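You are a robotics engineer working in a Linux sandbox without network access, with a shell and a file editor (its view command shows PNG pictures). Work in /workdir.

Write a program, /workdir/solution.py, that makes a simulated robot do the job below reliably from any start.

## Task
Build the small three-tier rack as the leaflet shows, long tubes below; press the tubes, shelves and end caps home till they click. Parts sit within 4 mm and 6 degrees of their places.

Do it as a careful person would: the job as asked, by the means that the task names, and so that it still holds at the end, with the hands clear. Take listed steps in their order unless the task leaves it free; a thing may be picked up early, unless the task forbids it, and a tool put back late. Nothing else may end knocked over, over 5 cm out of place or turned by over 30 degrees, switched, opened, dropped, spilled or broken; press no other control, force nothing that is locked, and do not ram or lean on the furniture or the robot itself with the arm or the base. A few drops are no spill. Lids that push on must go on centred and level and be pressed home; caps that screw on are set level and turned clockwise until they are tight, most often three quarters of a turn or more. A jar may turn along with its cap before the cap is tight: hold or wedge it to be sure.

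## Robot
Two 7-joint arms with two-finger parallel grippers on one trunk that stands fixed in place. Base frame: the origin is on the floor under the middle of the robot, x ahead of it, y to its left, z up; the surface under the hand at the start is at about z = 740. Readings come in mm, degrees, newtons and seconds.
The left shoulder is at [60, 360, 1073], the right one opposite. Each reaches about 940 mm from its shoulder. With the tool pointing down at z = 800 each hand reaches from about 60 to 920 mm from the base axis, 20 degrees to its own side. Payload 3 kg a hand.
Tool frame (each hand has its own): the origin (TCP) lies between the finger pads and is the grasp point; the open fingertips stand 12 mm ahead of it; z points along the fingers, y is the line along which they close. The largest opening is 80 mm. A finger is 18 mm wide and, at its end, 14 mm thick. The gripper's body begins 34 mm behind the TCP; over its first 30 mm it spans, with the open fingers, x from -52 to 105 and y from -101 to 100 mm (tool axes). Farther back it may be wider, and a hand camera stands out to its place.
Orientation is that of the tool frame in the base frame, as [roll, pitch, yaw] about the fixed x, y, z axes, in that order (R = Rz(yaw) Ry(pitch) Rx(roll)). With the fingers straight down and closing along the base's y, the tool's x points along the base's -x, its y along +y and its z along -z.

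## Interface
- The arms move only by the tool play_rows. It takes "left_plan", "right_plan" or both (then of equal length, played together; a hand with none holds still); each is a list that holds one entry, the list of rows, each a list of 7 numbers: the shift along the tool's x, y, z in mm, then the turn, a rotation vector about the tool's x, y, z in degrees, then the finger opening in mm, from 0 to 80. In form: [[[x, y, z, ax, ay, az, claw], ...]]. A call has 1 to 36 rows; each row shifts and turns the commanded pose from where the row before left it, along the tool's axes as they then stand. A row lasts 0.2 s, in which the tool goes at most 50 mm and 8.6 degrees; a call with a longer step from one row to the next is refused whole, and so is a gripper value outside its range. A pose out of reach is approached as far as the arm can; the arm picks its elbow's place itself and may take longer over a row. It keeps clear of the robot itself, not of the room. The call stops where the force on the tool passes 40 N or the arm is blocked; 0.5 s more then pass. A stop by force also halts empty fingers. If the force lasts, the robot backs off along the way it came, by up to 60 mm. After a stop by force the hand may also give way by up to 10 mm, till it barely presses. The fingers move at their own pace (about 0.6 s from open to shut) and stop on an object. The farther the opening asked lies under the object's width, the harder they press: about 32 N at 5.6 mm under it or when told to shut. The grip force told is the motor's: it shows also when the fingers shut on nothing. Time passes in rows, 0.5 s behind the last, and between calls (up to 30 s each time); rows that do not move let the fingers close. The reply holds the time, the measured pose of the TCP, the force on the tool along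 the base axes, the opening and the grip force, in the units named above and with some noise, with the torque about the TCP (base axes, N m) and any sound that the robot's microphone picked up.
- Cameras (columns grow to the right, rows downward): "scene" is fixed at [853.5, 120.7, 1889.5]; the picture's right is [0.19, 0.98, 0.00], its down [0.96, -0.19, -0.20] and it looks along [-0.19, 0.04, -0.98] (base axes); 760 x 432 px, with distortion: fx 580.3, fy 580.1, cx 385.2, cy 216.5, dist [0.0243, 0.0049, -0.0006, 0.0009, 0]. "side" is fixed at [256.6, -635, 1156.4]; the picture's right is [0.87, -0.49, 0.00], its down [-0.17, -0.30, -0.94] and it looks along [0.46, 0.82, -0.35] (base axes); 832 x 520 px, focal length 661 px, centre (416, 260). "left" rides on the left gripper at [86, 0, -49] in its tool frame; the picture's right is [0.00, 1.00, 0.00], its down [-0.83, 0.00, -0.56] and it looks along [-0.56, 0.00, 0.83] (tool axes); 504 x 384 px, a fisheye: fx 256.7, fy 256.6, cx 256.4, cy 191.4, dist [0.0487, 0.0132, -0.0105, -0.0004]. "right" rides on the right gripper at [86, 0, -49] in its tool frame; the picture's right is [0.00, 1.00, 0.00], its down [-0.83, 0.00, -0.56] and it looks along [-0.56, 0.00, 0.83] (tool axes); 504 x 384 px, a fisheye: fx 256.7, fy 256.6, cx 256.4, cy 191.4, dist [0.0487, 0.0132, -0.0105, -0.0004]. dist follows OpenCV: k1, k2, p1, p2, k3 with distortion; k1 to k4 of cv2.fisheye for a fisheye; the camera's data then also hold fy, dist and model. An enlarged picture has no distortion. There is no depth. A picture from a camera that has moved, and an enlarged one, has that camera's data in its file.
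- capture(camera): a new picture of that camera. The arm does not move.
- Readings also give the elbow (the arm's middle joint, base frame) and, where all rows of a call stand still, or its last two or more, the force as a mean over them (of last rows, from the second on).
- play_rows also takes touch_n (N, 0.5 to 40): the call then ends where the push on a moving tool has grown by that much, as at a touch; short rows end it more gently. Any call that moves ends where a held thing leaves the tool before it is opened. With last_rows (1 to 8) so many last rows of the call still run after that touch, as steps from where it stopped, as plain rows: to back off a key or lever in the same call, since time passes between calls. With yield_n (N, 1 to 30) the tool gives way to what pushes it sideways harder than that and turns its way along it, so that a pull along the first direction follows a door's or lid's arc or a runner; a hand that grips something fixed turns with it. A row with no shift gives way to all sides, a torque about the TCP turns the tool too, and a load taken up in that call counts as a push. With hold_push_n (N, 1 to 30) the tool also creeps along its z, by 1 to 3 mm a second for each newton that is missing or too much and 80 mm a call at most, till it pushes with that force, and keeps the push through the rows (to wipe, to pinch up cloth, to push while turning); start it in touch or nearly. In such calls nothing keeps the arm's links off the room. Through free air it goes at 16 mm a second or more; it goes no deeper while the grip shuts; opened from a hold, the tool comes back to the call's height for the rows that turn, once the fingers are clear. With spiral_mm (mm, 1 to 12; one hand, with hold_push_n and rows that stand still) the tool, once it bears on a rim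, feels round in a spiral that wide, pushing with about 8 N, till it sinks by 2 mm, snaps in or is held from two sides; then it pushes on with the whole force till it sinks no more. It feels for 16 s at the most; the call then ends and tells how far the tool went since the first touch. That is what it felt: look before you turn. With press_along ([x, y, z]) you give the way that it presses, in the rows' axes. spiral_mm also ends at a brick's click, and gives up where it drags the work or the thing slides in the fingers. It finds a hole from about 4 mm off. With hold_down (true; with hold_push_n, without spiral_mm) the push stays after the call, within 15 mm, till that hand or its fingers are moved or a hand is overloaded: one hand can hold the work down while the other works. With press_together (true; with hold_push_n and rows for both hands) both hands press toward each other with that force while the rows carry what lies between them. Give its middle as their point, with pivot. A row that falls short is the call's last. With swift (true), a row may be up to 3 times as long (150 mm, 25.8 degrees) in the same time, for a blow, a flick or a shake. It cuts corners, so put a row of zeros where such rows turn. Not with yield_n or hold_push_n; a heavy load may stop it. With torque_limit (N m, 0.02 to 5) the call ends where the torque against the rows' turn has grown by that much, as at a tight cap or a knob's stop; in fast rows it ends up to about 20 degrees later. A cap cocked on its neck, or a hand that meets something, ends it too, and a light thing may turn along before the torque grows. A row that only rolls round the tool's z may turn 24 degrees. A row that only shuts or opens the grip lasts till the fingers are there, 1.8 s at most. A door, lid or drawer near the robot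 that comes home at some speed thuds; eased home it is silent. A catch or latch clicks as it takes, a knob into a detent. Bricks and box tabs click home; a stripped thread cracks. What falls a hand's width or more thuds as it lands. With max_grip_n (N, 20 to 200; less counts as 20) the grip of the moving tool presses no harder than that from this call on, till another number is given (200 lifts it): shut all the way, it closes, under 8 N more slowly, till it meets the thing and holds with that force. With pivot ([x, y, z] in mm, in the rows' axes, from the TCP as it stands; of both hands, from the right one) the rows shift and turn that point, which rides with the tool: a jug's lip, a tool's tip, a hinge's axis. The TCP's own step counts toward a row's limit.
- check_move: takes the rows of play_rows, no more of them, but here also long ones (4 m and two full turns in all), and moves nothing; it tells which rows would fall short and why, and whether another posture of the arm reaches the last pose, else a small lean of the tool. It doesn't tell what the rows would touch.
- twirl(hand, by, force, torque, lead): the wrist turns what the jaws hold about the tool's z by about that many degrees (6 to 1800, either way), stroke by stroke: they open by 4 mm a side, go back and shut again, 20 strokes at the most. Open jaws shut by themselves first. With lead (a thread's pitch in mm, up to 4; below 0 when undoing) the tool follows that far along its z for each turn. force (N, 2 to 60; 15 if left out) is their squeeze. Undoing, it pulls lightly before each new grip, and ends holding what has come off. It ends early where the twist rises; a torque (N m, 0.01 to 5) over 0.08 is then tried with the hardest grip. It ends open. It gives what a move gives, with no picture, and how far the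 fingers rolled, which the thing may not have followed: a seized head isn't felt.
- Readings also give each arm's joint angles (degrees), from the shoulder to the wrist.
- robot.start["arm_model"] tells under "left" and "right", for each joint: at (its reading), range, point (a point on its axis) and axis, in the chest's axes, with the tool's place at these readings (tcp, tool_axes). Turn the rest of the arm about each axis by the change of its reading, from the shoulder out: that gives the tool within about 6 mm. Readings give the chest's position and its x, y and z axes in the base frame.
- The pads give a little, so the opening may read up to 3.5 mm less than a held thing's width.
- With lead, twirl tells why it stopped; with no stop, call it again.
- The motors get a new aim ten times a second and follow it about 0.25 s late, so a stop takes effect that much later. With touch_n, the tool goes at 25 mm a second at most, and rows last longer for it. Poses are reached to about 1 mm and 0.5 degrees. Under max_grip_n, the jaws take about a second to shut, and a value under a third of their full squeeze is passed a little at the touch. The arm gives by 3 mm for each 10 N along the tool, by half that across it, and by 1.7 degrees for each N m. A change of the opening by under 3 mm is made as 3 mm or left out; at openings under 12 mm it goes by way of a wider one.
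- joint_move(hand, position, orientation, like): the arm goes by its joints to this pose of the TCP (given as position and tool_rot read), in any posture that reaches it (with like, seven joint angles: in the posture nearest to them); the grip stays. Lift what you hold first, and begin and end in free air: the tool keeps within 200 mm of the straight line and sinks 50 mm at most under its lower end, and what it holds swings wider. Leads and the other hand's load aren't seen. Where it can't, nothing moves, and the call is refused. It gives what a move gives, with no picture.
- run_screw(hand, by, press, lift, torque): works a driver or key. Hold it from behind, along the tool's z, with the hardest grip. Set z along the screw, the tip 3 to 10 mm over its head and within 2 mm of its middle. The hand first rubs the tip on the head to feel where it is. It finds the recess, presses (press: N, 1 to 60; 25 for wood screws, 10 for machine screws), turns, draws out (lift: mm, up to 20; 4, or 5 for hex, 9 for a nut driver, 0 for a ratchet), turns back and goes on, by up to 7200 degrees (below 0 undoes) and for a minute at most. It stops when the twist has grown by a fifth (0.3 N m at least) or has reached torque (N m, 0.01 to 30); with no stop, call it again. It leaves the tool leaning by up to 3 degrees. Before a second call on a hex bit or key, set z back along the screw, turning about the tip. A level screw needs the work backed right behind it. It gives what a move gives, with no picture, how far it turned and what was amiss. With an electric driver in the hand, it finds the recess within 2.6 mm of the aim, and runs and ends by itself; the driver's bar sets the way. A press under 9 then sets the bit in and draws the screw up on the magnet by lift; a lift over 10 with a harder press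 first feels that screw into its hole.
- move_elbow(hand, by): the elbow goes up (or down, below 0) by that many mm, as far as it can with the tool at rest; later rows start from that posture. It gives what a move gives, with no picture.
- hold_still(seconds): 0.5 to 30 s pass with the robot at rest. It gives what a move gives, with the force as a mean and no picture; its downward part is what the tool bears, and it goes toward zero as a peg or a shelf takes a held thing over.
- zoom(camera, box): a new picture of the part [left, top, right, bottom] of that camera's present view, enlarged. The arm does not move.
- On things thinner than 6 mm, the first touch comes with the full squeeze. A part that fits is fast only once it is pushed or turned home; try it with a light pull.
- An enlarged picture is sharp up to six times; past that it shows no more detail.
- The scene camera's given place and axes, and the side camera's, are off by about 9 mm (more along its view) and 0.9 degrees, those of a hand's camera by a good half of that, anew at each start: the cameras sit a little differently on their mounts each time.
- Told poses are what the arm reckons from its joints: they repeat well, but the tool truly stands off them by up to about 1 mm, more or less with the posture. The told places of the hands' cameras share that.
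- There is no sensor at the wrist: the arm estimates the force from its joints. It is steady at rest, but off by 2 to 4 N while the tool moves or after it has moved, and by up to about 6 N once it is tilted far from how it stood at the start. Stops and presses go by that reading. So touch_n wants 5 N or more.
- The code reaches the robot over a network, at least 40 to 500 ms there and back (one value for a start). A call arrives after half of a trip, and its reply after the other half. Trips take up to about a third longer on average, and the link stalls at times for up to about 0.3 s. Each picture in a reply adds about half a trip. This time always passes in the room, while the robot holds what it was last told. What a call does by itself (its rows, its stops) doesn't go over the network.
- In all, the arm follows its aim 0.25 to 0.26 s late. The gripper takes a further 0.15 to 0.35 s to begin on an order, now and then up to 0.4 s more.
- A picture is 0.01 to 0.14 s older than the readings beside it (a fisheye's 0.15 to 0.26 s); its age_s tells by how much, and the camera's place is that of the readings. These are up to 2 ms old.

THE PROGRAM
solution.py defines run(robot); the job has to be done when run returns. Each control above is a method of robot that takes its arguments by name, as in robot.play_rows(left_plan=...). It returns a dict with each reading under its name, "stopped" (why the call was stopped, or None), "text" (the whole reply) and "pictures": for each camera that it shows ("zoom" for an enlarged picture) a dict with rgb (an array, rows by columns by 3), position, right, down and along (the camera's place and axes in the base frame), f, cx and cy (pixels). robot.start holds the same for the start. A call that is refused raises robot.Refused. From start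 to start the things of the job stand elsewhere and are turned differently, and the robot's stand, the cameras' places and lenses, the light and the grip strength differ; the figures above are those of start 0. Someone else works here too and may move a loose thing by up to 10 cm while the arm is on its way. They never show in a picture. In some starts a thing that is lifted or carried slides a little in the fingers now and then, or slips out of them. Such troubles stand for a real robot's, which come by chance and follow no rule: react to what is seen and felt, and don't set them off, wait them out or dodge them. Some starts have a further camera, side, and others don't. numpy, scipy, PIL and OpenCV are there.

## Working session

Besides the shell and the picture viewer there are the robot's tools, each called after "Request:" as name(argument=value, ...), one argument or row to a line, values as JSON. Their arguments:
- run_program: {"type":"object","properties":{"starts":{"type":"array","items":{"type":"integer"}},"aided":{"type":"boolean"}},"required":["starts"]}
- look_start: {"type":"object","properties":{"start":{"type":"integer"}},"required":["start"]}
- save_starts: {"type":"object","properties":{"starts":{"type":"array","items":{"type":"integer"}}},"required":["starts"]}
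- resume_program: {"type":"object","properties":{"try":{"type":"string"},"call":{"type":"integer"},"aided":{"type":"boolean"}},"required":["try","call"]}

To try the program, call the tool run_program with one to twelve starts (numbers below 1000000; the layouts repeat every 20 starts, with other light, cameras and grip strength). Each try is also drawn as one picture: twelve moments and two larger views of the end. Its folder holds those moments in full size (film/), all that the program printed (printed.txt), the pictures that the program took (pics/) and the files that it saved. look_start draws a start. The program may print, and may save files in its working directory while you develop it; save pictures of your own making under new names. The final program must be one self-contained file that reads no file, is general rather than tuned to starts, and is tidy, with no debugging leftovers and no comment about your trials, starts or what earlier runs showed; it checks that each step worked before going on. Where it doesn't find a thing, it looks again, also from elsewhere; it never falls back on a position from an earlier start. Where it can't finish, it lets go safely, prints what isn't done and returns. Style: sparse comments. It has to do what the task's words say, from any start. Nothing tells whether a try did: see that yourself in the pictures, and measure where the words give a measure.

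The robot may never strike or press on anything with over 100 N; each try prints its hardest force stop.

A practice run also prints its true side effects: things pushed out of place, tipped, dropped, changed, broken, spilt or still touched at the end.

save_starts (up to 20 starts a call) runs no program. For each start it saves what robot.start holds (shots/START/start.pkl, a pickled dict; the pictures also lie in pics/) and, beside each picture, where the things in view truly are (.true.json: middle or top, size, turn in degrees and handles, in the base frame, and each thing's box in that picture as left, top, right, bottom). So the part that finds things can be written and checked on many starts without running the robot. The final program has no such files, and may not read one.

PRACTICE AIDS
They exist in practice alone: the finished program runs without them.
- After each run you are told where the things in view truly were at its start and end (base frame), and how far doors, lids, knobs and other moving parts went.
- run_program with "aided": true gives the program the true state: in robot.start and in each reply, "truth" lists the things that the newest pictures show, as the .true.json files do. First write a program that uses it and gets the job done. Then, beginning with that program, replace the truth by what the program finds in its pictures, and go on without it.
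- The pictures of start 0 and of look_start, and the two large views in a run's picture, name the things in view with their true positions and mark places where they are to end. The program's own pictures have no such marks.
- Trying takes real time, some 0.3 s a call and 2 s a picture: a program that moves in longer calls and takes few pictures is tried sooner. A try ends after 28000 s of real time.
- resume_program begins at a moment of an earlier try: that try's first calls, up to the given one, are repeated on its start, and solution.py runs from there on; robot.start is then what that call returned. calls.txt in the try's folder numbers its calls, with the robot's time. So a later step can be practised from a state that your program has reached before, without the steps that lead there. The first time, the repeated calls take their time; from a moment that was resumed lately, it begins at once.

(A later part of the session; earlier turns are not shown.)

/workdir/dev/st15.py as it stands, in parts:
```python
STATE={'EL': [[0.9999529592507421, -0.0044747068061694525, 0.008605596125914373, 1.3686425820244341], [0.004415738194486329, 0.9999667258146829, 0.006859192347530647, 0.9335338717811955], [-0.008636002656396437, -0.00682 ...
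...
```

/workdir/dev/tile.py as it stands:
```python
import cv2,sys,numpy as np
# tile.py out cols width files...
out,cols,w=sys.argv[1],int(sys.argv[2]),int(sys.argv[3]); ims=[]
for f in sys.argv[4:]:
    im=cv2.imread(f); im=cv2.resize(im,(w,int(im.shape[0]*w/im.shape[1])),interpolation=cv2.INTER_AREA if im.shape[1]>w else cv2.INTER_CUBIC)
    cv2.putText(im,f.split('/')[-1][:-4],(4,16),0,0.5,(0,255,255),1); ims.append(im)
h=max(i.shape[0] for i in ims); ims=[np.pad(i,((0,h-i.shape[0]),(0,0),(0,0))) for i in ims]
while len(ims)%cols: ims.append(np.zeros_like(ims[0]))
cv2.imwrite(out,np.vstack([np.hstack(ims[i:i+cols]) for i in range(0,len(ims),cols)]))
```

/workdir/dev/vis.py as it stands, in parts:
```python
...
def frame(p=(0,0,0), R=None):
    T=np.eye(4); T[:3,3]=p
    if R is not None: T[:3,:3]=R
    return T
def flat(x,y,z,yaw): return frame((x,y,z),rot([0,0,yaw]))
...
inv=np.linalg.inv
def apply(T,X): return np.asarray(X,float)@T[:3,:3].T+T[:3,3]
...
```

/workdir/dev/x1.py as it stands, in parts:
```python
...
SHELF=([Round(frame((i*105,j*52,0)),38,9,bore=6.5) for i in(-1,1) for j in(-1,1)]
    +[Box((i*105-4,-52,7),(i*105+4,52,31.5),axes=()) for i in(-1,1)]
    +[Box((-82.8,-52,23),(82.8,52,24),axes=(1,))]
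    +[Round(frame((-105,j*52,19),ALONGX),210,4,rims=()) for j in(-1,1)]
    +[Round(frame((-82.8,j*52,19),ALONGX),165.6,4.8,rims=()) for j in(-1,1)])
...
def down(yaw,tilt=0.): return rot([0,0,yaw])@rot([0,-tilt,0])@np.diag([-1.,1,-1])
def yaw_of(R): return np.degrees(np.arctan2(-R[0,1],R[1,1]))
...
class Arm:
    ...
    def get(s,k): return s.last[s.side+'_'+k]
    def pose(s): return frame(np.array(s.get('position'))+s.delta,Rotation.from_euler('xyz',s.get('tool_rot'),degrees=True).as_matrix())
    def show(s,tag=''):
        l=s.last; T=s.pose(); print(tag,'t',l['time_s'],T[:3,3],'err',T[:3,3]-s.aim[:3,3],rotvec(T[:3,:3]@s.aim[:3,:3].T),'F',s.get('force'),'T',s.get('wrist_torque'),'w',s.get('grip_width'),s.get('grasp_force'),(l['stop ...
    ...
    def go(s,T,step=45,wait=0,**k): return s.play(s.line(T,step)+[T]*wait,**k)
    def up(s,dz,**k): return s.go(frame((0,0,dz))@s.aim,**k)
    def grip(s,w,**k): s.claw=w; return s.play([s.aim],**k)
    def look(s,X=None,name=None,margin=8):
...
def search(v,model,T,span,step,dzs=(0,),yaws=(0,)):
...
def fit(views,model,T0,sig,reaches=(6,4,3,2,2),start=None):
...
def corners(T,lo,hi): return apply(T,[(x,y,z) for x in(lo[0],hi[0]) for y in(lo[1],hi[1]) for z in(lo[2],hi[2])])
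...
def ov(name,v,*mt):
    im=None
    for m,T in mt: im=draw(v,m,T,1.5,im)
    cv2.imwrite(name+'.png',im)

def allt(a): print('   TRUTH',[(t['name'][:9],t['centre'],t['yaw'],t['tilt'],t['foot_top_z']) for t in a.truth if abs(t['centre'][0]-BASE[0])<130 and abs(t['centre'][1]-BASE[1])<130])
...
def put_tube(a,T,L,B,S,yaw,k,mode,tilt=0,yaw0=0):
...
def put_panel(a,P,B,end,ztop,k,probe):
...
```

```bash
cd /workdir; cut -c1-230 runs/012_start15/printed.txt | sed 's/err \[[^]]*\] \[[^]]*\]//' | head -70
```

```text
press 1 1 2.2 t 253.6 [456.43 271.27 928.15]  F [0.2, 0.2, 0.9] T [-0.09, 0.04, 0.05] w 0.0 26.0  
press 1 1 0.3 t 254.4 [456.53 271.17 926.25]  F [1.6, 0.7, 2.0] T [-0.1, 0.15, 0.02] w 0.0 25.5  
press 1 1 -0.2 t 255.3 [456.63 271.17 925.75]  F [0.5, 0.8, 4.2] T [-0.06, 0.12, 0.03] w 0.0 25.7  
press 1 1 -0.3 t 256.2 [456.73 271.17 925.65]  F [-0.7, 1.2, 8.4] T [-0.06, 0.12, 0.03] w 0.0 25.9  
press 1 1 -0.4 t 257.1 [456.73 271.17 925.55]  F [-2.5, 1.9, 13.4] T [-0.05, 0.08, 0.03] w 0.0 25.3  
press 1 1 -0.5 t 258.0 [456.83 271.07 925.45]  F [-4.1, 2.5, 18.6] T [-0.06, 0.07, 0.02] w 0.0 25.7  
press 1 1 -0.8 t 258.9 [457.23 270.77 925.15]  F [-4.6, 2.8, 23.2] T [-0.1, 0.14, -0.01] w 0.0 26.0  
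press 1 1 -0.8 t 259.8 [457.23 270.77 925.15]  F [-4.9, 3.3, 27.8] T [-0.12, 0.15, 0.0] w 0.0 25.2  
press 1 1 -0.9 t 260.7 [457.33 270.77 925.05]  F [-6.7, 3.9, 33.0] T [-0.09, 0.19, -0.01] w 0.0 25.5  
[[876.0, 914.0, 0]]
press 1 -1 1.5 t 265.4 [559.84 287.55 927.5 ]  F [0.5, -0.1, 0.9] T [-0.03, 0.14, 0.01] w 0.0 25.8  
press 1 -1 0.0 t 266.3 [560.04 287.65 926.  ]  F [1.3, 0.9, 2.1] T [-0.09, 0.11, -0.01] w 0.0 25.7  
press 1 -1 -0.3 t 267.2 [560.14 287.15 925.7 ]  F [0.7, 0.2, 5.0] T [-0.06, 0.15, 0.05] w 0.0 25.8  
press 1 -1 -0.4 t 268.1 [560.44 287.15 925.6 ]  F [-0.5, 1.2, 9.9] T [-0.05, 0.21, 0.04] w 0.0 25.5  
press 1 -1 -0.5 t 269.0 [560.44 287.15 925.5 ]  F [0.1, 1.1, 13.9] T [-0.06, 0.23, 0.04] w 0.0 25.6  
press 1 -1 -0.5 t 269.9 [560.54 287.05 925.5 ]  F [-1.0, 1.6, 18.4] T [-0.08, 0.29, 0.03] w 0.0 25.4  
press 1 -1 -0.6 t 270.8 [561.04 287.05 925.4 ]  F [-1.6, 2.0, 23.0] T [-0.1, 0.33, 0.03] w 0.0 25.9  
press 1 -1 -0.5 t 271.7 [561.74 286.85 925.5 ]  F [-2.2, 2.2, 27.2] T [-0.03, 0.36, 0.01] w 0.0 25.6  
press 1 -1 -0.5 t 272.6 [561.94 286.85 925.5 ]  F [-2.3, 2.1, 31.4] T [-0.07, 0.37, 0.0] w 0.0 25.8  
press 1 -1 -1.0 t 273.5 [562.74 287.15 925.  ]  F [-3.0, 2.4, 36.0] T [-0.1, 0.36, 0.0] w 0.0 25.4  
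[[876.0, 914.0, 0]]
press -1 1 1.6 t 278.6 [490.04  63.75 927.6 ]  F [0.9, 0.5, 1.2] T [-0.07, 0.12, 0.06] w 0.0 25.5  
press -1 1 0.4 t 279.4 [489.74  63.35 926.4 ]  F [0.4, -0.1, 2.7] T [0.0, 0.04, 0.07] w 0.0 26.1  
press -1 1 -0.1 t 280.3 [489.74  63.15 925.9 ]  F [-0.8, 0.4, 6.6] T [0.07, 0.08, 0.11] w 0.0 25.5  
press -1 1 -0.3 t 281.2 [489.84  63.15 925.7 ]  F [-1.7, 1.3, 10.7] T [0.09, 0.06, 0.12] w 0.0 25.5  
press -1 1 -0.4 t 282.1 [490.04  62.65 925.6 ]  F [-3.1, 1.7, 15.1] T [0.12, 0.05, 0.13] w 0.0 25.2  
press -1 1 -0.5 t 283.1 [489.94  62.85 925.5 ]  F [-2.4, 0.8, 18.6] T [0.13, 0.01, 0.13] w 0.0 25.9  
press -1 1 -0.4 t 283.9 [490.24  62.55 925.6 ]  F [-4.1, 1.8, 23.3] T [0.15, 0.0, 0.14] w 0.0 25.6  
press -1 1 -0.5 t 284.8 [490.24  62.25 925.5 ]  F [-4.8, 1.9, 27.4] T [0.15, 0.02, 0.16] w 0.0 25.7  
press -1 1 -0.5 t 285.8 [490.54  61.45 925.5 ]  F [-6.3, 2.2, 31.4] T [0.13, 0.0, 0.1] w 0.0 26.0  
press -1 1 -0.5 t 286.6 [490.74  61.15 925.5 ]  F [-8.2, 2.3, 35.7] T [0.13, 0.05, 0.13] w 0.0 25.6  
[[876.0, 914.0, 0]]
press -1 -1 1.7 t 291.3 [591.64  79.25 927.7 ]  F [2.4, 0.8, 0.4] T [-0.13, 0.38, 0.06] w 0.0 25.8  
press -1 -1 0.4 t 292.2 [592.84  78.95 926.4 ]  F [1.4, 0.0, 1.4] T [-0.02, 0.19, 0.0] w 0.0 25.9  
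press -1 -1 -0.1 t 293.2 [592.44  78.95 925.9 ]  F [1.4, -0.2, 4.3] T [0.04, 0.09, 0.08] w 0.0 25.5  
press -1 -1 -0.2 t 294.1 [592.64  78.95 925.8 ]  F [-0.2, 0.9, 8.6] T [0.05, 0.15, 0.09] w 0.0 26.4  
press -1 -1 -0.2 t 295.0 [592.54  78.85 925.8 ]  F [0.7, 0.8, 12.0] T [0.06, 0.16, 0.08] w 0.0 25.9  
press -1 -1 -0.3 t 295.9 [592.74  78.85 925.7 ]  F [0.2, -0.3, 14.7] T [0.04, 0.19, 0.08] w 0.0 26.1  
press -1 -1 -0.3 t 296.8 [593.24  78.45 925.7 ]  F [-1.2, 1.7, 19.5] T [0.07, 0.22, 0.1] w 0.0 25.9  
press -1 -1 -0.4 t 297.7 [593.84  78.55 925.6 ]  F [-1.7, 1.3, 23.3] T [0.06, 0.34, 0.14] w 0.0 25.5  
press -1 -1 -0.4 t 298.6 [593.74  78.15 925.6 ]  F [-2.2, 1.9, 26.8] T [0.07, 0.39, 0.15] w 0.0 25.8  
press -1 -1 -0.4 t 299.5 [594.14  78.25 925.6 ]  F [-2.4, 1.8, 30.5] T [0.0, 0.39, 0.14] w 0.0 25.4  
press -1 -1 -0.4 t 300.4 [595.04  78.35 925.6 ]  F [-2.3, 2.1, 35.0] T [-0.07, 0.34, 0.14] w 0.0 26.0  
[[876.0, 914.0, 0]]
```

```bash
cd /workdir; tail -2 runs/012_start15/calls.txt; grep -h -i "snap\|heard" runs/009_start15/printed.txt runs/008_start15/printed.txt | cut -c1-260 | head -8; cat > dev/e7.py <<'E'
def run(robot):
    L,a=Arm(robot,'left'),Arm(robot,'right')
    L.E=np.array(STATE['EL']); a.E=np.array(STATE['ER']); B=flat(525.3,175,740,99)
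    L.claw=13; L.look(None)
    def tr(): L.look(None); print([(t['name'][:5],t['foot_top_z'],t['tilt']) for t in L.truth if 'shelf' in t['name']])
    R=down(yaw_of(B)-90)
    def pull():
        X=apply(B,[-105,0,149-13+24]); L.claw=13; L.go(frame(X+[0,0,50],R)); L.go(frame(X,R),step=10); L.grip(0); L.show('grip')
        for i in range(3): L.up(2,wait=2); L.show('pull')
        tr(); L.up(-6,step=2); L.show('back'); L.grip(13); L.up(50); L.grip(0)
    pull()
    X=apply(B,[0,0,149-13+24+12]); L.go(frame(X+[0,0,50],R)); L.go(frame(X+[0,0,4],R))
    for i in range(16):
        L.up(-2); L.show(f'press mid {L.pose()[2,3]-X[2]:.1f}')
        if L.get('force')[2]>32 or L.last['stopped']: break
    print(L.last['text'])
    L.up(50); tr(); pull()
E
cat dev/vis.py dev/x1.py dev/st15.py dev/e7.py > solution.py
```

```text
238 301.5 s play_rows
239 301.7 s capture
STOP t 53.9 [561.08 288.93 874.  ] err [ 0.96  1.31 14.93] [ 0.22 -0.3  -0.04] F [-0.8, 0.5, 1.2] T [-0.08, -0.13, -0.18] w 9.3 32.9 stopped in row 12 (right hand): the force on the tool changed by as much as was asked; the commanded pose now lies on the row's
0 depth 14.0 t 53.9 [561.08 288.93 874.  ] err [0. 0. 0.] [0. 0. 0.] F [-0.8, 0.5, 1.2] T [-0.08, -0.13, -0.18] w 9.3 32.9 stopped in row 12 (right hand): the force on the tool changed by as much as was asked; the commanded pose now lies on the row's line, as 
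STOP t 78.7 [456.05 269.6  872.86] err [-0.44  1.02 14.79] [ 0.05 -0.1  -0.01] F [-1.8, -0.5, 1.8] T [-0.04, -0.08, -0.08] w 9.3 33.1 stopped in row 11 (right hand): the force on the tool changed by as much as was asked; the commanded pose now lies on the row'
1 depth 13.7 t 78.7 [456.05 269.6  872.86] err [0. 0. 0.] [0. 0. 0.] F [-1.8, -0.5, 1.8] T [-0.04, -0.08, -0.08] w 9.3 33.1 stopped in row 11 (right hand): the force on the tool changed by as much as was asked; the commanded pose now lies on the row's line, as
STOP t 103.2 [593.29  78.59 873.55] err [ 1.04  0.38 15.26] [ 0.05 -0.09  0.  ] F [-0.8, -1.7, 0.3] T [0.16, -0.08, -0.14] w 9.3 33.0 stopped in row 9 (right hand): the force on the tool changed by as much as was asked; the commanded pose now lies on the row's
2 depth 13.6 t 103.2 [593.29  78.59 873.55] err [0. 0. 0.] [0. 0. 0.] F [-0.8, -1.7, 0.3] T [0.16, -0.08, -0.14] w 9.3 33.0 stopped in row 9 (right hand): the force on the tool changed by as much as was asked; the commanded pose now lies on the row's line, as 
STOP t 124.3 [490.13  61.55 873.8 ] err [ 0.54  0.36 15.17] [ 0.11 -0.19  0.02] F [-1.1, 0.5, 1.1] T [-0.19, -0.17, -0.06] w 9.3 33.4 stopped in row 9 (right hand): the force on the tool changed by as much as was asked; the commanded pose now lies on the row's
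3 depth 13.8 t 124.3 [490.13  61.55 873.8 ] err [0. 0. 0.] [0. 0. 0.] F [-1.1, 0.5, 1.1] T [-0.19, -0.17, -0.06] w 9.3 33.4 stopped in row 9 (right hand): the force on the tool changed by as much as was asked; the commanded pose now lies on the row's line, as 
```

Request:
resume_program(
  try="011_start15",
  call=182,
  aided=true,
)

```text
start 15: the program ran to its end; ended at 290 s after 37 calls; force stops 0; side effects: none; picture: runs/013_start15/film.png
truly, at the start (base frame, mm): black rack shelf middle [526.0, 177.0, 759.0], turned 100.0 degrees; stiff side panel middle [329.0, -155.0, 766.0], turned -180.0 degrees; stiff side panel middle [407.0, -20.0, 766.0], turned 126.0 degrees; stiff side panel middle [448.0, -144.0, 766.0], turned 114.0 degrees; stiff side panel middle [511.0, -23.0, 766.0], turned -6.0 degrees; long rack tube middle [709.0, -143.0, 807.0], turned -111.0 degrees; long rack tube middle [692.0, -188.0, 807.0], turned -111.0 degrees; long rack tube middle [675.0, -233.0, 807.0], turned -111.0 degrees; long rack tube middle [658.0, -278.0, 807.0], turned -111.0 degrees; blue rack shelf middle [724.0, 464.0, 759.0], turned 89.0 degrees; short rack tube middle [665.0, -126.0, 790.0], turned -111.0 degrees; short rack tube middle [647.0, -171.0, 790.0], turned -111.0 degrees; short rack tube middle [630.0, -216.0, 790.0], turned -111.0 degrees; short rack tube middle [613.0, -260.0, 790.0], turned -111.0 degrees; red rack shelf middle [428.0, 462.0, 759.0], turned -92.0 degrees; end cap middle [394.0, 270.0, 750.0], turned -19.0 degrees
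truly, at the end (base frame, mm): black rack shelf middle [525.0, 176.0, 759.0], turned 99.0 degrees; stiff side panel middle [329.0, -155.0, 766.0], turned -180.0 degrees; stiff side panel middle [541.0, 71.0, 804.0], turned 99.0 degrees; stiff side panel middle [448.0, -144.0, 766.0], turned 114.0 degrees; stiff side panel middle [508.0, 280.0, 804.0], turned -81.0 degrees; long rack tube middle [457.0, 271.0, 827.0], turned -87.0 degrees; long rack tube middle [593.0, 80.0, 827.0], turned -81.0 degrees; long rack tube middle [490.0, 64.0, 827.0], turned -81.0 degrees; blue rack shelf middle [525.0, 176.0, 894.0], turned 99.0 degrees; short rack tube middle [665.0, -127.0, 790.0], turned -111.0 degrees; short rack tube middle [648.0, -171.0, 790.0], turned -111.0 degrees; short rack tube middle [630.0, -216.0, 790.0], turned -111.0 degrees; short rack tube middle [613.0, -261.0, 790.0], turned -111.0 degrees; red rack shelf middle [428.0, 462.0, 759.0], turned -92.0 degrees; end cap middle [394.0, 270.0, 750.0], turned -19.0 degrees; end cap middle [395.0, 130.0, 750.0], turned 153.0 degrees
 25.5  
press mid 0.5 t 270.8 [525.74 174.98 912.45] err [ 0.52 -0.15  6.08] [-0.14 -0.07  0.  ] F [-0.7, 1.1, 14.0] T [-0.1, 0.24, 0.05] w 0.0 25.9  
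press mid 0.4 t 271.7 [525.74 174.98 912.35] err [ 0.52 -0.15  7.98] [-0.12 -0.17  0.  ] F [-2.1, 2.0, 18.5] T [-0.1, 0.26, 0.01] w 0.0 25.2  
press mid -0.6 t 272.6 [525.64 175.28 911.35] err [0.42 0.15 8.98] [-0.14 -0.07  0.  ] F [-4.3, 3.1, 22.7] T [0.01, 0.31, 0.1] w 0.0 26.2  {'heard': 'snap'}
press mid -0.6 t 273.5 [525.94 175.08 911.35] err [ 0.72 -0.05 10.98] [-0.14 -0.07  0.  ] F [-6.2, 3.2, 26.5] T [0.01, 0.36, 0.11] w 0.0 25.4  
press mid -0.6 t 274.4 [525.94 175.08 911.35] err [ 0.72 -0.05 12.98] [-0.22 -0.18  0.  ] F [-6.0, 3.8, 30.4] T [0.02, 0.36, 0.11] w 0.0 25.8  
press mid -0.7 t 275.3 [525.94 175.08 911.25] err [ 0.72 -0.05 14.88] [-0.22 -0.18  0.  ] F [-7.7, 4.5, 35.2] T [0.04, 0.39, 0.1] w 0.0 26.1  
time_s: 275.3
left_position: [526.0, 174.7, 911.3]
left_tool_rot: [-179.8, 0.0, -171.0]
left_force: [-7.7, 4.5, 35.2]
left_wrist_torque: [0.04, 0.39, 0.1]
left_grip_width: 0.0
left_grasp_force: 26.1
left_joint angles: [42.8, 7.2, -21.0, 136.7, 4.6, 36.5, 27.3]
left_elbow: [165.0, 302.9, 1376.9]
right_position: [397.8, -198.5, 1050.9]
right_tool_rot: [-179.8, -0.1, 179.7]
right_force: [0.6, -0.1, 0.2]
right_wrist_torque: [-0.07, -0.02, -0.1]
right_grip_width: 29.5
right_grasp_force: 0.0
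right_joint angles: [18.9, -29.4, 6.4, 150.9, 3.5, 58.7, 23.0]
right_elbow: [-21.8, -378.0, 1389.0]
left joints allow a turn about the tool's z of: [240.0, -130.0]
chest position: [-0.7, -0.3, 1073.0]
chest axes: [[1.0, 0.0, 0.0008], [0.0, 1.0, 0.0001], [-0.0008, -0.0001, 1.0]]
[('black', [740.0, 778.0], 0), ('blue ', [875.0, 913.0], 0), ('red r', [740.0, 778.0], 0)]
grip t 281.2 [541.57  71.4  899.25] err [-0.1   0.01 -0.43] [ 0.03 -0.06  0.  ] F [-0.5, 0.5, 1.5] T [-0.09, 0.13, 0.08] w 7.7 33.1  
pull t 282.5 [541.57  71.4  900.85] err [-0.07  0.01 -0.58] [-0.22 -0.09 -0.  ] F [0.3, -0.1, -0.6] T [-0.18, 0.03, 0.05] w 7.7 33.0  
pull t 283.8 [541.77  71.1  903.05] err [ 0.09 -0.21 -0.27] [-0.33 -0.09 -0.  ] F [0.2, 0.3, -1.7] T [-0.37, 0.04, 0.04] w 7.7 32.5  
pull t 285.1 [541.67  70.9  904.75] err [-0.01 -0.28 -0.4 ] [-0.26 -0.08 -0.  ] F [-0.3, 0.8, -1.6] T [-0.42, 0.0, 0.06] w 7.7 33.1  
[('black', [742.0, 784.0], 1), ('blue ', [877.0, 919.0], 1), ('red r', [740.0, 778.0], 0)]
back t 286.7 [541.99  71.44 899.35] err [0.28 0.15 0.28] [0.26 0.02 0.08] F [0.7, 0.3, -0.1] T [-0.28, 0.19, -0.09] w 7.7 32.7
```

```bash
cd /workdir; cut -c1-330 runs/013_start15/printed.txt | sed 's/err \[[^]]*\] \[[^]]*\]//' | head -70
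```

```text
grip t 255.0 [541.93  71.07 899.75]  F [0.1, 0.4, 1.1] T [-0.23, 0.03, 0.07] w 7.7 32.8  
pull t 256.3 [541.93  71.17 901.75]  F [0.3, 0.1, 0.1] T [-0.21, 0.27, 0.01] w 7.7 33.1  
pull t 257.6 [542.13  71.17 903.55]  F [0.1, -0.2, -0.5] T [-0.08, 0.21, 0.08] w 7.7 33.0  
pull t 258.9 [541.93  71.07 906.05]  F [0.8, 0.5, -0.7] T [-0.04, 0.21, 0.01] w 7.7 33.0  
[('black', [740.0, 778.0], 0), ('blue ', [882.0, 921.0], 0), ('red r', [740.0, 778.0], 0)]
back t 260.5 [541.54  71.08 899.85]  F [0.5, 1.4, 0.8] T [-0.14, 0.13, 0.07] w 7.7 33.2  
press mid 2.3 t 267.2 [525.04 175.18 914.25]  F [0.6, -0.7, 0.8] T [-0.02, 0.16, 0.11] w 0.0 25.5  
press mid 0.8 t 268.1 [525.34 175.18 912.75]  F [0.3, -0.1, 2.3] T [-0.13, 0.22, 0.07] w 0.0 25.7  
press mid 0.7 t 269.0 [525.44 175.08 912.65]  F [-0.4, 0.4, 5.4] T [-0.12, 0.21, 0.07] w 0.0 25.5  
press mid 0.6 t 269.9 [525.64 174.98 912.55]  F [-1.5, 1.0, 10.0] T [-0.12, 0.23, 0.07] w 0.0 25.5  
press mid 0.5 t 270.8 [525.74 174.98 912.45]  F [-0.7, 1.1, 14.0] T [-0.1, 0.24, 0.05] w 0.0 25.9  
press mid 0.4 t 271.7 [525.74 174.98 912.35]  F [-2.1, 2.0, 18.5] T [-0.1, 0.26, 0.01] w 0.0 25.2  
press mid -0.6 t 272.6 [525.64 175.28 911.35]  F [-4.3, 3.1, 22.7] T [0.01, 0.31, 0.1] w 0.0 26.2  {'heard': 'snap'}
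press mid -0.6 t 273.5 [525.94 175.08 911.35]  F [-6.2, 3.2, 26.5] T [0.01, 0.36, 0.11] w 0.0 25.4  
press mid -0.6 t 274.4 [525.94 175.08 911.35]  F [-6.0, 3.8, 30.4] T [0.02, 0.36, 0.11] w 0.0 25.8  
press mid -0.7 t 275.3 [525.94 175.08 911.25]  F [-7.7, 4.5, 35.2] T [0.04, 0.39, 0.1] w 0.0 26.1  
time_s: 275.3
left_position: [526.0, 174.7, 911.3]
left_tool_rot: [-179.8, 0.0, -171.0]
left_force: [-7.7, 4.5, 35.2]
left_wrist_torque: [0.04, 0.39, 0.1]
left_grip_width: 0.0
left_grasp_force: 26.1
left_joint angles: [42.8, 7.2, -21.0, 136.7, 4.6, 36.5, 27.3]
left_elbow: [165.0, 302.9, 1376.9]
right_position: [397.8, -198.5, 1050.9]
right_tool_rot: [-179.8, -0.1, 179.7]
right_force: [0.6, -0.1, 0.2]
right_wrist_torque: [-0.07, -0.02, -0.1]
right_grip_width: 29.5
right_grasp_force: 0.0
right_joint angles: [18.9, -29.4, 6.4, 150.9, 3.5, 58.7, 23.0]
right_elbow: [-21.8, -378.0, 1389.0]
left joints allow a turn about the tool's z of: [240.0, -130.0]
chest position: [-0.7, -0.3, 1073.0]
chest axes: [[1.0, 0.0, 0.0008], [0.0, 1.0, 0.0001], [-0.0008, -0.0001, 1.0]]
[('black', [740.0, 778.0], 0), ('blue ', [875.0, 913.0], 0), ('red r', [740.0, 778.0], 0)]
grip t 281.2 [541.57  71.4  899.25]  F [-0.5, 0.5, 1.5] T [-0.09, 0.13, 0.08] w 7.7 33.1  
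pull t 282.5 [541.57  71.4  900.85]  F [0.3, -0.1, -0.6] T [-0.18, 0.03, 0.05] w 7.7 33.0  
pull t 283.8 [541.77  71.1  903.05]  F [0.2, 0.3, -1.7] T [-0.37, 0.04, 0.04] w 7.7 32.5  
pull t 285.1 [541.67  70.9  904.75]  F [-0.3, 0.8, -1.6] T [-0.42, 0.0, 0.06] w 7.7 33.1  
[('black', [742.0, 784.0], 1), ('blue ', [877.0, 919.0], 1), ('red r', [740.0, 778.0], 0)]
back t 286.7 [541.99  71.44 899.35]  F [0.7, 0.3, -0.1] T [-0.28, 0.19, -0.09] w 7.7 32.7  
```

```bash
cd /workdir; tail -2 runs/013_start15/calls.txt; cat > dev/e8.py <<'E'
def run(robot):
    L,a=Arm(robot,'left'),Arm(robot,'right')
    L.E=np.array(STATE['EL']); a.E=np.array(STATE['ER']); B=flat(525.3,175.7,875,99)
    L.claw=13; L.look(None); a.look(None)
    L.go(frame((430,440,1080),down(0)))
    for k,p in enumerate([(665,-127),(648,-171),(630,-216),(613,-261)]):
        B=put_tube(a,flat(*p,740,0),90,B,apply(B,[(105,-52,38),(105,52,38),(-105,-52,38),(-105,52,38)][k]),30,k,1)
    a.go(frame(B[:3,3]+[-30,-30,200],down(30)),wait=1); v=a.look(corners(B,(-114,-61,0),(114,61,120)),'base'); B=search(v,SHELF,B,4,1); B,q=fit([v],SHELF,B,[2,2,.2,.01,.01,.5]); print(B[:3,3],yaw_of(B),q); allt(a)
    put_panel(a,flat(448,-144,740,114),B,1,989,0,2)
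    put_panel(a,flat(329,-155,740,-180),B,-1,989,1,2)
    a.go(frame((400,-200,1080),down(0)))
    L.go(frame(B[:3,3]+[-30,0,220],down(0)),wait=1); v=L.look(corners(B,(-114,-61,0),(114,61,120)),'base2')
    B=search(v,SHELF,B,4,1); B,q=fit([v],SHELF,B,[2,2,.5,.05,.05,.5]); print(B[:3,3],yaw_of(B),q); ov('base_o',v,(SHELF,B))
    S=flat(428,462,739.5,-92); L.claw=13
    L.go(frame((400,430,1080),down(0,10))); L.go(frame((400,430,900),down(0,10)),wait=1); v=L.look(corners(S,(-114,-61,0),(114,61,38)),'sa')
    S=search(v,SHELF,S,4,1); S,q=fit([v],SHELF,S,[2,2,.3,.1,.1,1]); print(S[:3,3],yaw_of(S),q)
    T=frame(apply(S,[105,0,24]),down(yaw_of(S)+90)); L.go(frame((0,0,40))@T); L.go(T,step=5,touch_n=6); L.grip(0); L.show('grip'); H=inv(L.pose())@S
    L.up(30,step=8,wait=3); L.up(260,step=30,wait=1)
    G=B@flat(0,0,114+8,180); L.go(frame((0,0,30))@G@inv(H)); L.go(G@inv(H),wait=2); L.show('hover')
    L.up(-24,step=3,touch_n=6); L.show('down'); L.grip(13); L.up(50); L.grip(0)
    X=apply(B,[0,0,114-13+24+12]); L.go(frame(X+[0,0,50],L.aim[:3,:3])); L.go(frame(X+[0,0,4],L.aim[:3,:3])); L.up(-20,step=2,touch_n=28); L.show('press'); L.up(60)
    L.go(frame((450,180,1130),down(0)),wait=1); L.look(None,'top'); print(L.truth)
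    print('B',B.tolist())
E
cat dev/vis.py dev/x1.py dev/st15.py dev/e8.py > solution.py
```

```text
218 289.1 s play_rows
219 290.3 s play_rows
```

Request:
resume_program(
  try="013_start15",
  call=219,
  aided=true,
)

```text
start 15: the program ran to its end; ended at 474 s after 120 calls; force stops 1, the hardest at 40 N; side effects: none; picture: runs/014_start15/film.png
truly, at the start (base frame, mm): black rack shelf middle [526.0, 177.0, 759.0], turned 100.0 degrees; stiff side panel middle [329.0, -155.0, 766.0], turned -180.0 degrees; stiff side panel middle [407.0, -20.0, 766.0], turned 126.0 degrees; stiff side panel middle [448.0, -144.0, 766.0], turned 114.0 degrees; stiff side panel middle [511.0, -23.0, 766.0], turned -6.0 degrees; long rack tube middle [709.0, -143.0, 807.0], turned -111.0 degrees; long rack tube middle [692.0, -188.0, 807.0], turned -111.0 degrees; long rack tube middle [675.0, -233.0, 807.0], turned -111.0 degrees; long rack tube middle [658.0, -278.0, 807.0], turned -111.0 degrees; blue rack shelf middle [724.0, 464.0, 759.0], turned 89.0 degrees; short rack tube middle [665.0, -126.0, 790.0], turned -111.0 degrees; short rack tube middle [647.0, -171.0, 790.0], turned -111.0 degrees; short rack tube middle [630.0, -216.0, 790.0], turned -111.0 degrees; short rack tube middle [613.0, -260.0, 790.0], turned -111.0 degrees; red rack shelf middle [428.0, 462.0, 759.0], turned -92.0 degrees; end cap middle [394.0, 270.0, 750.0], turned -19.0 degrees
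truly, at the end (base frame, mm): black rack shelf middle [528.0, 172.0, 759.0], turned 98.0 degrees; stiff side panel middle [543.0, 68.0, 939.0], turned -82.0 degrees; stiff side panel middle [542.0, 68.0, 804.0], turned 98.0 degrees; stiff side panel middle [514.0, 276.0, 939.0], turned 98.0 degrees; stiff side panel middle [512.0, 277.0, 804.0], turned -82.0 degrees; long rack tube middle [565.0, 284.0, 827.0], turned -62.0 degrees; long rack tube middle [462.0, 269.0, 827.0], turned -88.0 degrees; long rack tube middle [594.0, 76.0, 827.0], turned -82.0 degrees; long rack tube middle [491.0, 61.0, 827.0], turned -82.0 degrees; blue rack shelf middle [528.0, 172.0, 894.0], turned 98.0 degrees; short rack tube middle [536.0, 246.0, 769.0], turned -82.0 degrees; short rack tube middle [461.0, 269.0, 944.0], turned -82.0 degrees; short rack tube middle [594.0, 76.0, 944.0], turned -82.0 degrees; short rack tube middle [492.0, 61.0, 944.0], turned -82.0 degrees; red rack shelf middle [528.0, 172.0, 994.0], turned -82.0 degrees; end cap middle [394.0, 270.0, 750.0], turned -19.0 degrees
, 'tilt': 0, 'foot_top_z': [740.0, 778.0]}, {'name': 'stiff side panel', 'centre': [543.0, 68.0, 939.0], 'size': [18.0, 122.0, 52.0], 'yaw': -82.0, 'tilt': 0, 'foot_top_z': [913.0, 965.0]}, {'name': 'stiff side panel', 'centre': [542.0, 68.0, 804.0], 'size': [18.0, 122.0, 52.0], 'yaw': 98.0, 'tilt': 0, 'foot_top_z': [778.0, 830.0]}, {'name': 'stiff side panel', 'centre': [514.0, 276.0, 939.0], 'size': [18.0, 122.0, 52.0], 'yaw': 98.0, 'tilt': 0, 'foot_top_z': [913.0, 965.0]}, {'name': 'stiff side panel', 'centre': [512.0, 277.0, 804.0], 'size': [18.0, 122.0, 52.0], 'yaw': -82.0, 'tilt': 0, 'foot_top_z': [778.0, 830.0]}, {'name': 'long rack tube', 'centre': [565.0, 284.0, 827.0], 'size':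 [10.0, 10.0, 125.0], 'yaw': -62.0, 'tilt': 0, 'foot_top_z': [764.0, 889.0]}, {'name': 'long rack tube', 'centre': [462.0, 269.0, 827.0], 'size': [10.0, 10.0, 125.0], 'yaw': -88.0, 'tilt': 0, 'foot_top_z': [764.0, 889.0]}, {'name': 'long rack tube', 'centre': [594.0, 76.0, 827.0], 'size': [10.0, 10.0, 125.0], 'yaw': -82.0, 'tilt': 0, 'foot_top_z': [764.0, 889.0]}, {'name': 'long rack tube', 'centre': [491.0, 61.0, 827.0], 'size': [10.0, 10.0, 125.0], 'yaw': -82.0, 'tilt': 0, 'foot_top_z': [764.0, 889.0]}, {'name': 'blue rack shelf', 'centre': [528.0, 172.0, 894.0], 'size': [228.0, 122.0, 38.0], 'yaw': 98.0, 'tilt': 0, 'foot_top_z': [875.0, 913.0]}, {'name': 'short rack tube', 'centre': [536.0, 246.0, 769.0], 'size': [10.0, 10.0, 90.0], 'yaw': -82.0, 'tilt': 90, 'foot_top_z': [763.0, 775.0]}, {'name': 'short rack tube', 'centre': [461.0, 269.0, 944.0], 'size': [10.0, 10.0, 90.0], 'yaw': -82.0, 'tilt': 0, 'foot_top_z': [899.0, 989.0]}, {'name': 'short rack tube', 'centre': [594.0, 76.0, 944.0], 'size': [10.0, 10.0, 90.0], 'yaw': -82.0, 'tilt': 0, 'foot_top_z': [899.0, 989.0]}, {'name': 'short rack tube', 'centre': [492.0, 61.0, 944.0], 'size': [10.0, 10.0, 90.0], 'yaw': -82.0, 'tilt': 0, 'foot_top_z': [899.0, 989.0]}, {'name': 'red rack shelf', 'centre': [528.0, 172.0, 994.0], 'size': [228.0, 122.0, 38.0], 'yaw': -82.0, 'tilt': 0, 'foot_top_z': [975.0, 1013.0]}, {'name': 'end cap', 'centre': [394.0, 270.0, 750.0], 'size': [24.0, 24.0, 20.0], 'yaw': -19.0, 'tilt': 0, 'foot_top_z': [740.0, 760.0]}]
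B [[-0.15676426938742957, -0.9876360384148329, 0.0001395266266489611, 526.393571500615], [0.9876360481630968, -0.15676426988974854, 7.396947453191472e-06, 172.409737348122], [1.4567297877771207e-05, 0.00013896110322030454, 0.9999999902388024, 874.7532595261955], [0.0, 0.0, 0.0, 1.0]]
```

```bash
cd /workdir; sed 's/err \[[^]]*\] \[[^]]*\]//; s/stopped in row/row/' runs/014_start15/printed.txt | grep -v ^STOP | cut -c1-250 | head -70; tail -2 runs/014_start15/calls.txt
```

```text
tube [ 664.84 -128.11  744.99] [-0. -0.  1.] 0.5165506601333618
held [-0.27  0.19 74.71] [-0.57 -0.47 74.72] [ 0. -0. -1.] 0.8023500442504883
socket [560.23 287.54 913.  ] [560.6  287.19 913.04] 0.7844334244728088
above t 307.9 [ 565.83  254.02 1000.35]  F [-1.5, 0.1, 1.2] T [-0.12, -0.05, 0.08] w 9.3 33.3  
0 depth 13.9 t 312.4 [565.43 254.22 973.85]  F [-1.0, -1.6, 8.4] T [0.1, 0.16, 0.05] w 9.3 32.9  
tube [ 647.37 -173.    744.99] [ 0. -0.  1.] 0.5777670741081238
held [-0.3  -0.31 73.31] [-0.46  0.2  73.29] [-0.   -0.01 -1.  ] 0.9085767269134521
socket [457.89 270.87 913.04] [459.84 270.43 913.1 ] 0.5697072744369507
above t 329.9 [461.26 264.93 988.83]  F [-0.2, 0.7, 0.4] T [-0.16, -0.1, 0.02] w 9.3 33.2  {'stops so far': '1, the hardest at 40 N'}
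1 depth 14.0 t 334.1 [461.06 266.43 972.23]  F [0.0, 0.2, 1.8] T [-0.15, -0.16, 0.08] w 9.3 32.6 row 11 (right hand): the force on the {'heard': 'snap', 'stops so far': '1, the hardest at 40 N'}
tube [ 629.59 -217.94  744.99] [ 0. -0.  1.] 0.6289627552032471
held [ 0.41 -0.6  74.81] [ 0.17 -0.71 74.81] [-0. -0. -1.] 0.8935388326644897
socket [594.86  78.9  913.09] [595.11  76.52 913.1 ] 0.7537298798561096
above t 350.7 [595.13  77.44 990.3 ]  F [-1.6, 0.9, -1.0] T [-0.27, -0.15, 0.07] w 9.3 33.5  {'stops so far': '1, the hardest at 40 N'}
2 depth 13.8 t 355.0 [595.53  77.24 974.1 ]  F [-1.1, 1.0, -0.1] T [-0.25, -0.14, -0.02] w 9.3 32.8 row 11 (right hand): the force on the {'heard': 'snap', 'stops so far': '1, the hardest at 40 N'}
tube [ 612.25 -262.84  744.97] [-0.  0.  1.] 0.6943542957305908
held [-0.91  0.21 74.53] [-0.89 -0.57 74.53] [ 0. -0. -1.] 0.914029598236084
socket [492.37  60.38 913.1 ] [492.74  59.71 913.16] 0.7014017701148987
above t 370.9 [491.9   60.07 990.55]  F [0.4, 1.8, 0.5] T [-0.17, -0.01, 0.0] w 9.3 32.8  {'stops so far': '1, the hardest at 40 N'}
3 depth 13.9 t 375.0 [492.4   60.17 973.75]  F [-0.1, 1.3, 0.0] T [0.03, -0.15, -0.24] w 9.3 32.7 row 11 (right hand): the force on the {'heard': 'snap', 'stops so far': '1, the hardest at 40 N'}
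[526.97 170.84 875.09] 99.04704064893647 0.8171446323394775
   TRUTH [('black rac', [527.0, 173.0, 759.0], 99.0, 0, [740.0, 778.0]), ('stiff sid', [543.0, 68.0, 804.0], 99.0, 0, [778.0, 830.0]), ('stiff sid', [510.0, 277.0, 804.0], -81.0, 0, [778.0, 830.0]), ('long rack', [561.0, 285.0, 827.0], -61.0, 0, [764
panel [ 448.43 -145.03  739.84] 113.8042554353815 0.7315091490745544
grip t 386.6 [ 448.03 -145.4   785.75]  F [-1.0, -1.3, 0.5] T [0.1, 0.09, 0.09] w 2.5 33.4  {'stops so far': '1, the hardest at 40 N'}
held [-0.85 -0.21 -0.34] [ 0.09 -0.05 -0.06] 0.6844517588615417
above t 395.0 [ 509.38  275.01 1038.55]  F [0.1, -0.2, -0.1] T [-0.09, 0.18, -0.07] w 2.5 33.0  {'stops so far': '1, the hardest at 40 N'}
bottom 931.5 t 399.1 [509.78 274.61 977.75]  F [-0.6, -0.2, -0.7] T [0.04, 0.04, 0.07] w 2.5 32.9  {'stops so far': '1, the hardest at 40 N'}
bottom 912.9 t 401.1 [509.88 275.01 959.15]  F [-1.3, -0.2, 0.4] T [-0.17, -0.13, -0.05] w 2.5 32.7 row 7 (right hand): the force on the  {'stops so far': '1, the hardest at 40 N'}
open t 402.7 [509.88 275.01 959.15]  F [-1.4, -0.2, 0.4] T [-0.17, -0.1, -0.05] w 29.5 0.0  {'stops so far': '1, the hardest at 40 N'}
up t 404.0 [ 509.28  275.01 1059.55]  F [-1.3, 1.8, -0.5] T [-0.19, -0.05, -0.02] w 29.5 0.1  {'stops so far': '1, the hardest at 40 N'}
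   TRUTH [('black rac', [527.0, 173.0, 759.0], 99.0, 0, [740.0, 778.0]), ('stiff sid', [543.0, 68.0, 804.0], 99.0, 0, [778.0, 830.0]), ('stiff sid', [511.0, 276.0, 939.0], 99.0, 0, [913.0, 965.0]), ('stiff sid', [510.0, 277.0, 804.0], -81.0, 0, [778.
panel [ 329.31 -155.89  739.99] 179.8562508304976 0.723375141620636
grip t 415.5 [ 328.97 -155.91  785.35]  F [-0.4, 0.2, 0.0] T [-0.01, 0.03, -0.14] w 2.5 32.9  {'stops so far': '1, the hardest at 40 N'}
held [ 0.58 -0.48 -0.14] [-0.09  0.33 -0.09] 0.7028871178627014
above t 424.1 [ 543.52   67.49 1037.8 ]  F [-0.5, -1.0, 1.1] T [-0.05, 0.06, -0.09] w 2.5 33.0  {'stops so far': '1, the hardest at 40 N'}
bottom 932.3 t 428.1 [543.92  68.09 977.8 ]  F [-1.2, -0.6, -0.7] T [-0.11, -0.11, -0.02] w 2.5 33.0  {'stops so far': '1, the hardest at 40 N'}
bottom 913.3 t 430.1 [543.62  67.89 958.8 ]  F [-1.1, -0.6, 2.1] T [0.06, -0.15, -0.05] w 2.5 33.0 row 7 (right hand): the force on the  {'stops so far': '1, the hardest at 40 N'}
open t 431.7 [543.62  67.79 958.8 ]  F [-1.3, -0.6, 1.6] T [0.06, -0.13, -0.07] w 29.5 0.1  {'stops so far': '1, the hardest at 40 N'}
up t 433.1 [ 543.72   66.79 1059.  ]  F [0.7, 0.4, 0.0] T [-0.17, -0.04, -0.12] w 29.5 0.1  {'stops so far': '1, the hardest at 40 N'}
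   TRUTH [('black rac', [527.0, 173.0, 759.0], 99.0, 0, [740.0, 778.0]), ('stiff sid', [543.0, 68.0, 939.0], -81.0, 0, [913.0, 965.0]), ('stiff sid', [543.0, 68.0, 804.0], 99.0, 0, [778.0, 830.0]), ('stiff sid', [511.0, 276.0, 939.0], 99.0, 0, [913.0
[526.39 172.41 874.75] 99.01913256637309 0.5092264413833618
[427.24 461.92 739.12] -92.4335061539204 0.8025785684585571
grip t 450.9 [422.17 356.07 763.72]  F [1.6, 0.6, 0.6] T [0.08, 0.23, 0.14] w 7.7 33.2  {'stops so far': '1, the hardest at 40 N'}
hover t 459.5 [ 541.37   68.47 1022.52]  F [1.6, 0.7, -1.0] T [-0.21, 0.15, 0.03] w 7.7 32.3  {'stops so far': '1, the hardest at 40 N'}
down t 461.6 [ 541.47   68.57 1009.12]  F [0.3, 2.0, -0.3] T [-0.28, 0.01, -0.12] w 7.7 32.8 row 7 (left hand): the force on the t {'stops so far': '1, the hardest at 40 N'}
press t 470.7 [ 526.97  171.47 1011.42]  F [1.2, 1.3, 2.8] T [-0.09, 0.11, -0.03] w 0.0 25.9 row 10 (left hand): the force on the  {'heard': 'snap', 'stops so far': '1, the hardest at 40 N'}
[{'name': 'black rack shelf', 'centre': [528.0, 172.0, 759.0], 'size': [228.0, 122.0, 38.0], 'yaw': 98.0, 'tilt': 0, 'foot_top_z': [740.0, 778.0]}, {'name': 'stiff side panel', 'centre': [543.0, 68.0, 939.0], 'size': [18.0, 122.0, 52.0], 'yaw': -82.0
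B [[-0.15676426938742957, -0.9876360384148329, 0.0001395266266489611, 526.393571500615], [0.9876360481630968, -0.15676426988974854, 7.396947453191472e-06, 172.409737348122], [1.4567297877771207e-05, 0.00013896110322030454, 0.9999999902388024, 874.753
338 474.1 s play_rows
339 474.2 s capture
```

```bash
cd /workdir; grep ^STOP runs/014_start15/printed.txt | cut -c1-420 | head -4; cd runs/014_start15; python3 ../../dev/tile.py ../../v/t1.png 3 500 t0a.png t0b.png t1b.png base.png top.png p0c.png; ls film
```

```text
STOP t 328.6 [ 464.6   266.88 1004.8 ] err [ 6.71 -3.99  6.76] [4.1  0.31 0.46] F [-0.1, -3.6, 0.5] T [0.25, 0.04, -0.13] w 9.3 32.9 stopped in row 2 (right hand): the force on the  {'stops so far': '1, the hardest at 40 N'}
STOP t 334.1 [461.06 266.43 972.23] err [ 0.62  1.45 15.23] [-0.18  0.02 -0.03] F [0.0, 0.2, 1.8] T [-0.15, -0.16, 0.08] w 9.3 32.6 stopped in row 11 (right hand): the force on the {'heard': 'snap', 'stops so far': '1, the hardest at 40 N'}
STOP t 355.0 [595.53  77.24 974.1 ] err [ 0.51 -0.12 15.32] [ 0.39 -0.47 -0.02] F [-1.1, 1.0, -0.1] T [-0.25, -0.14, -0.02] w 9.3 32.8 stopped in row 11 (right hand): the force on the {'heard': 'snap', 'stops so far': '1, the hardest at 40 N'}
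STOP t 375.0 [492.4   60.17 973.75] err [ 0.66  0.29 15.16] [ 0.15 -0.26 -0.  ] F [-0.1, 1.3, 0.0] T [0.03, -0.15, -0.24] w 9.3 32.7 stopped in row 11 (right hand): the force on the {'heard': 'snap', 'stops so far': '1, the hardest at 40 N'}
00_249s.png
01_263s.png
02_278s.png
03_294s.png
04_309s.png
05_328s.png
06_366s.png
07_387s.png
08_408s.png
09_430s.png
10_453s.png
11_474s.png
```

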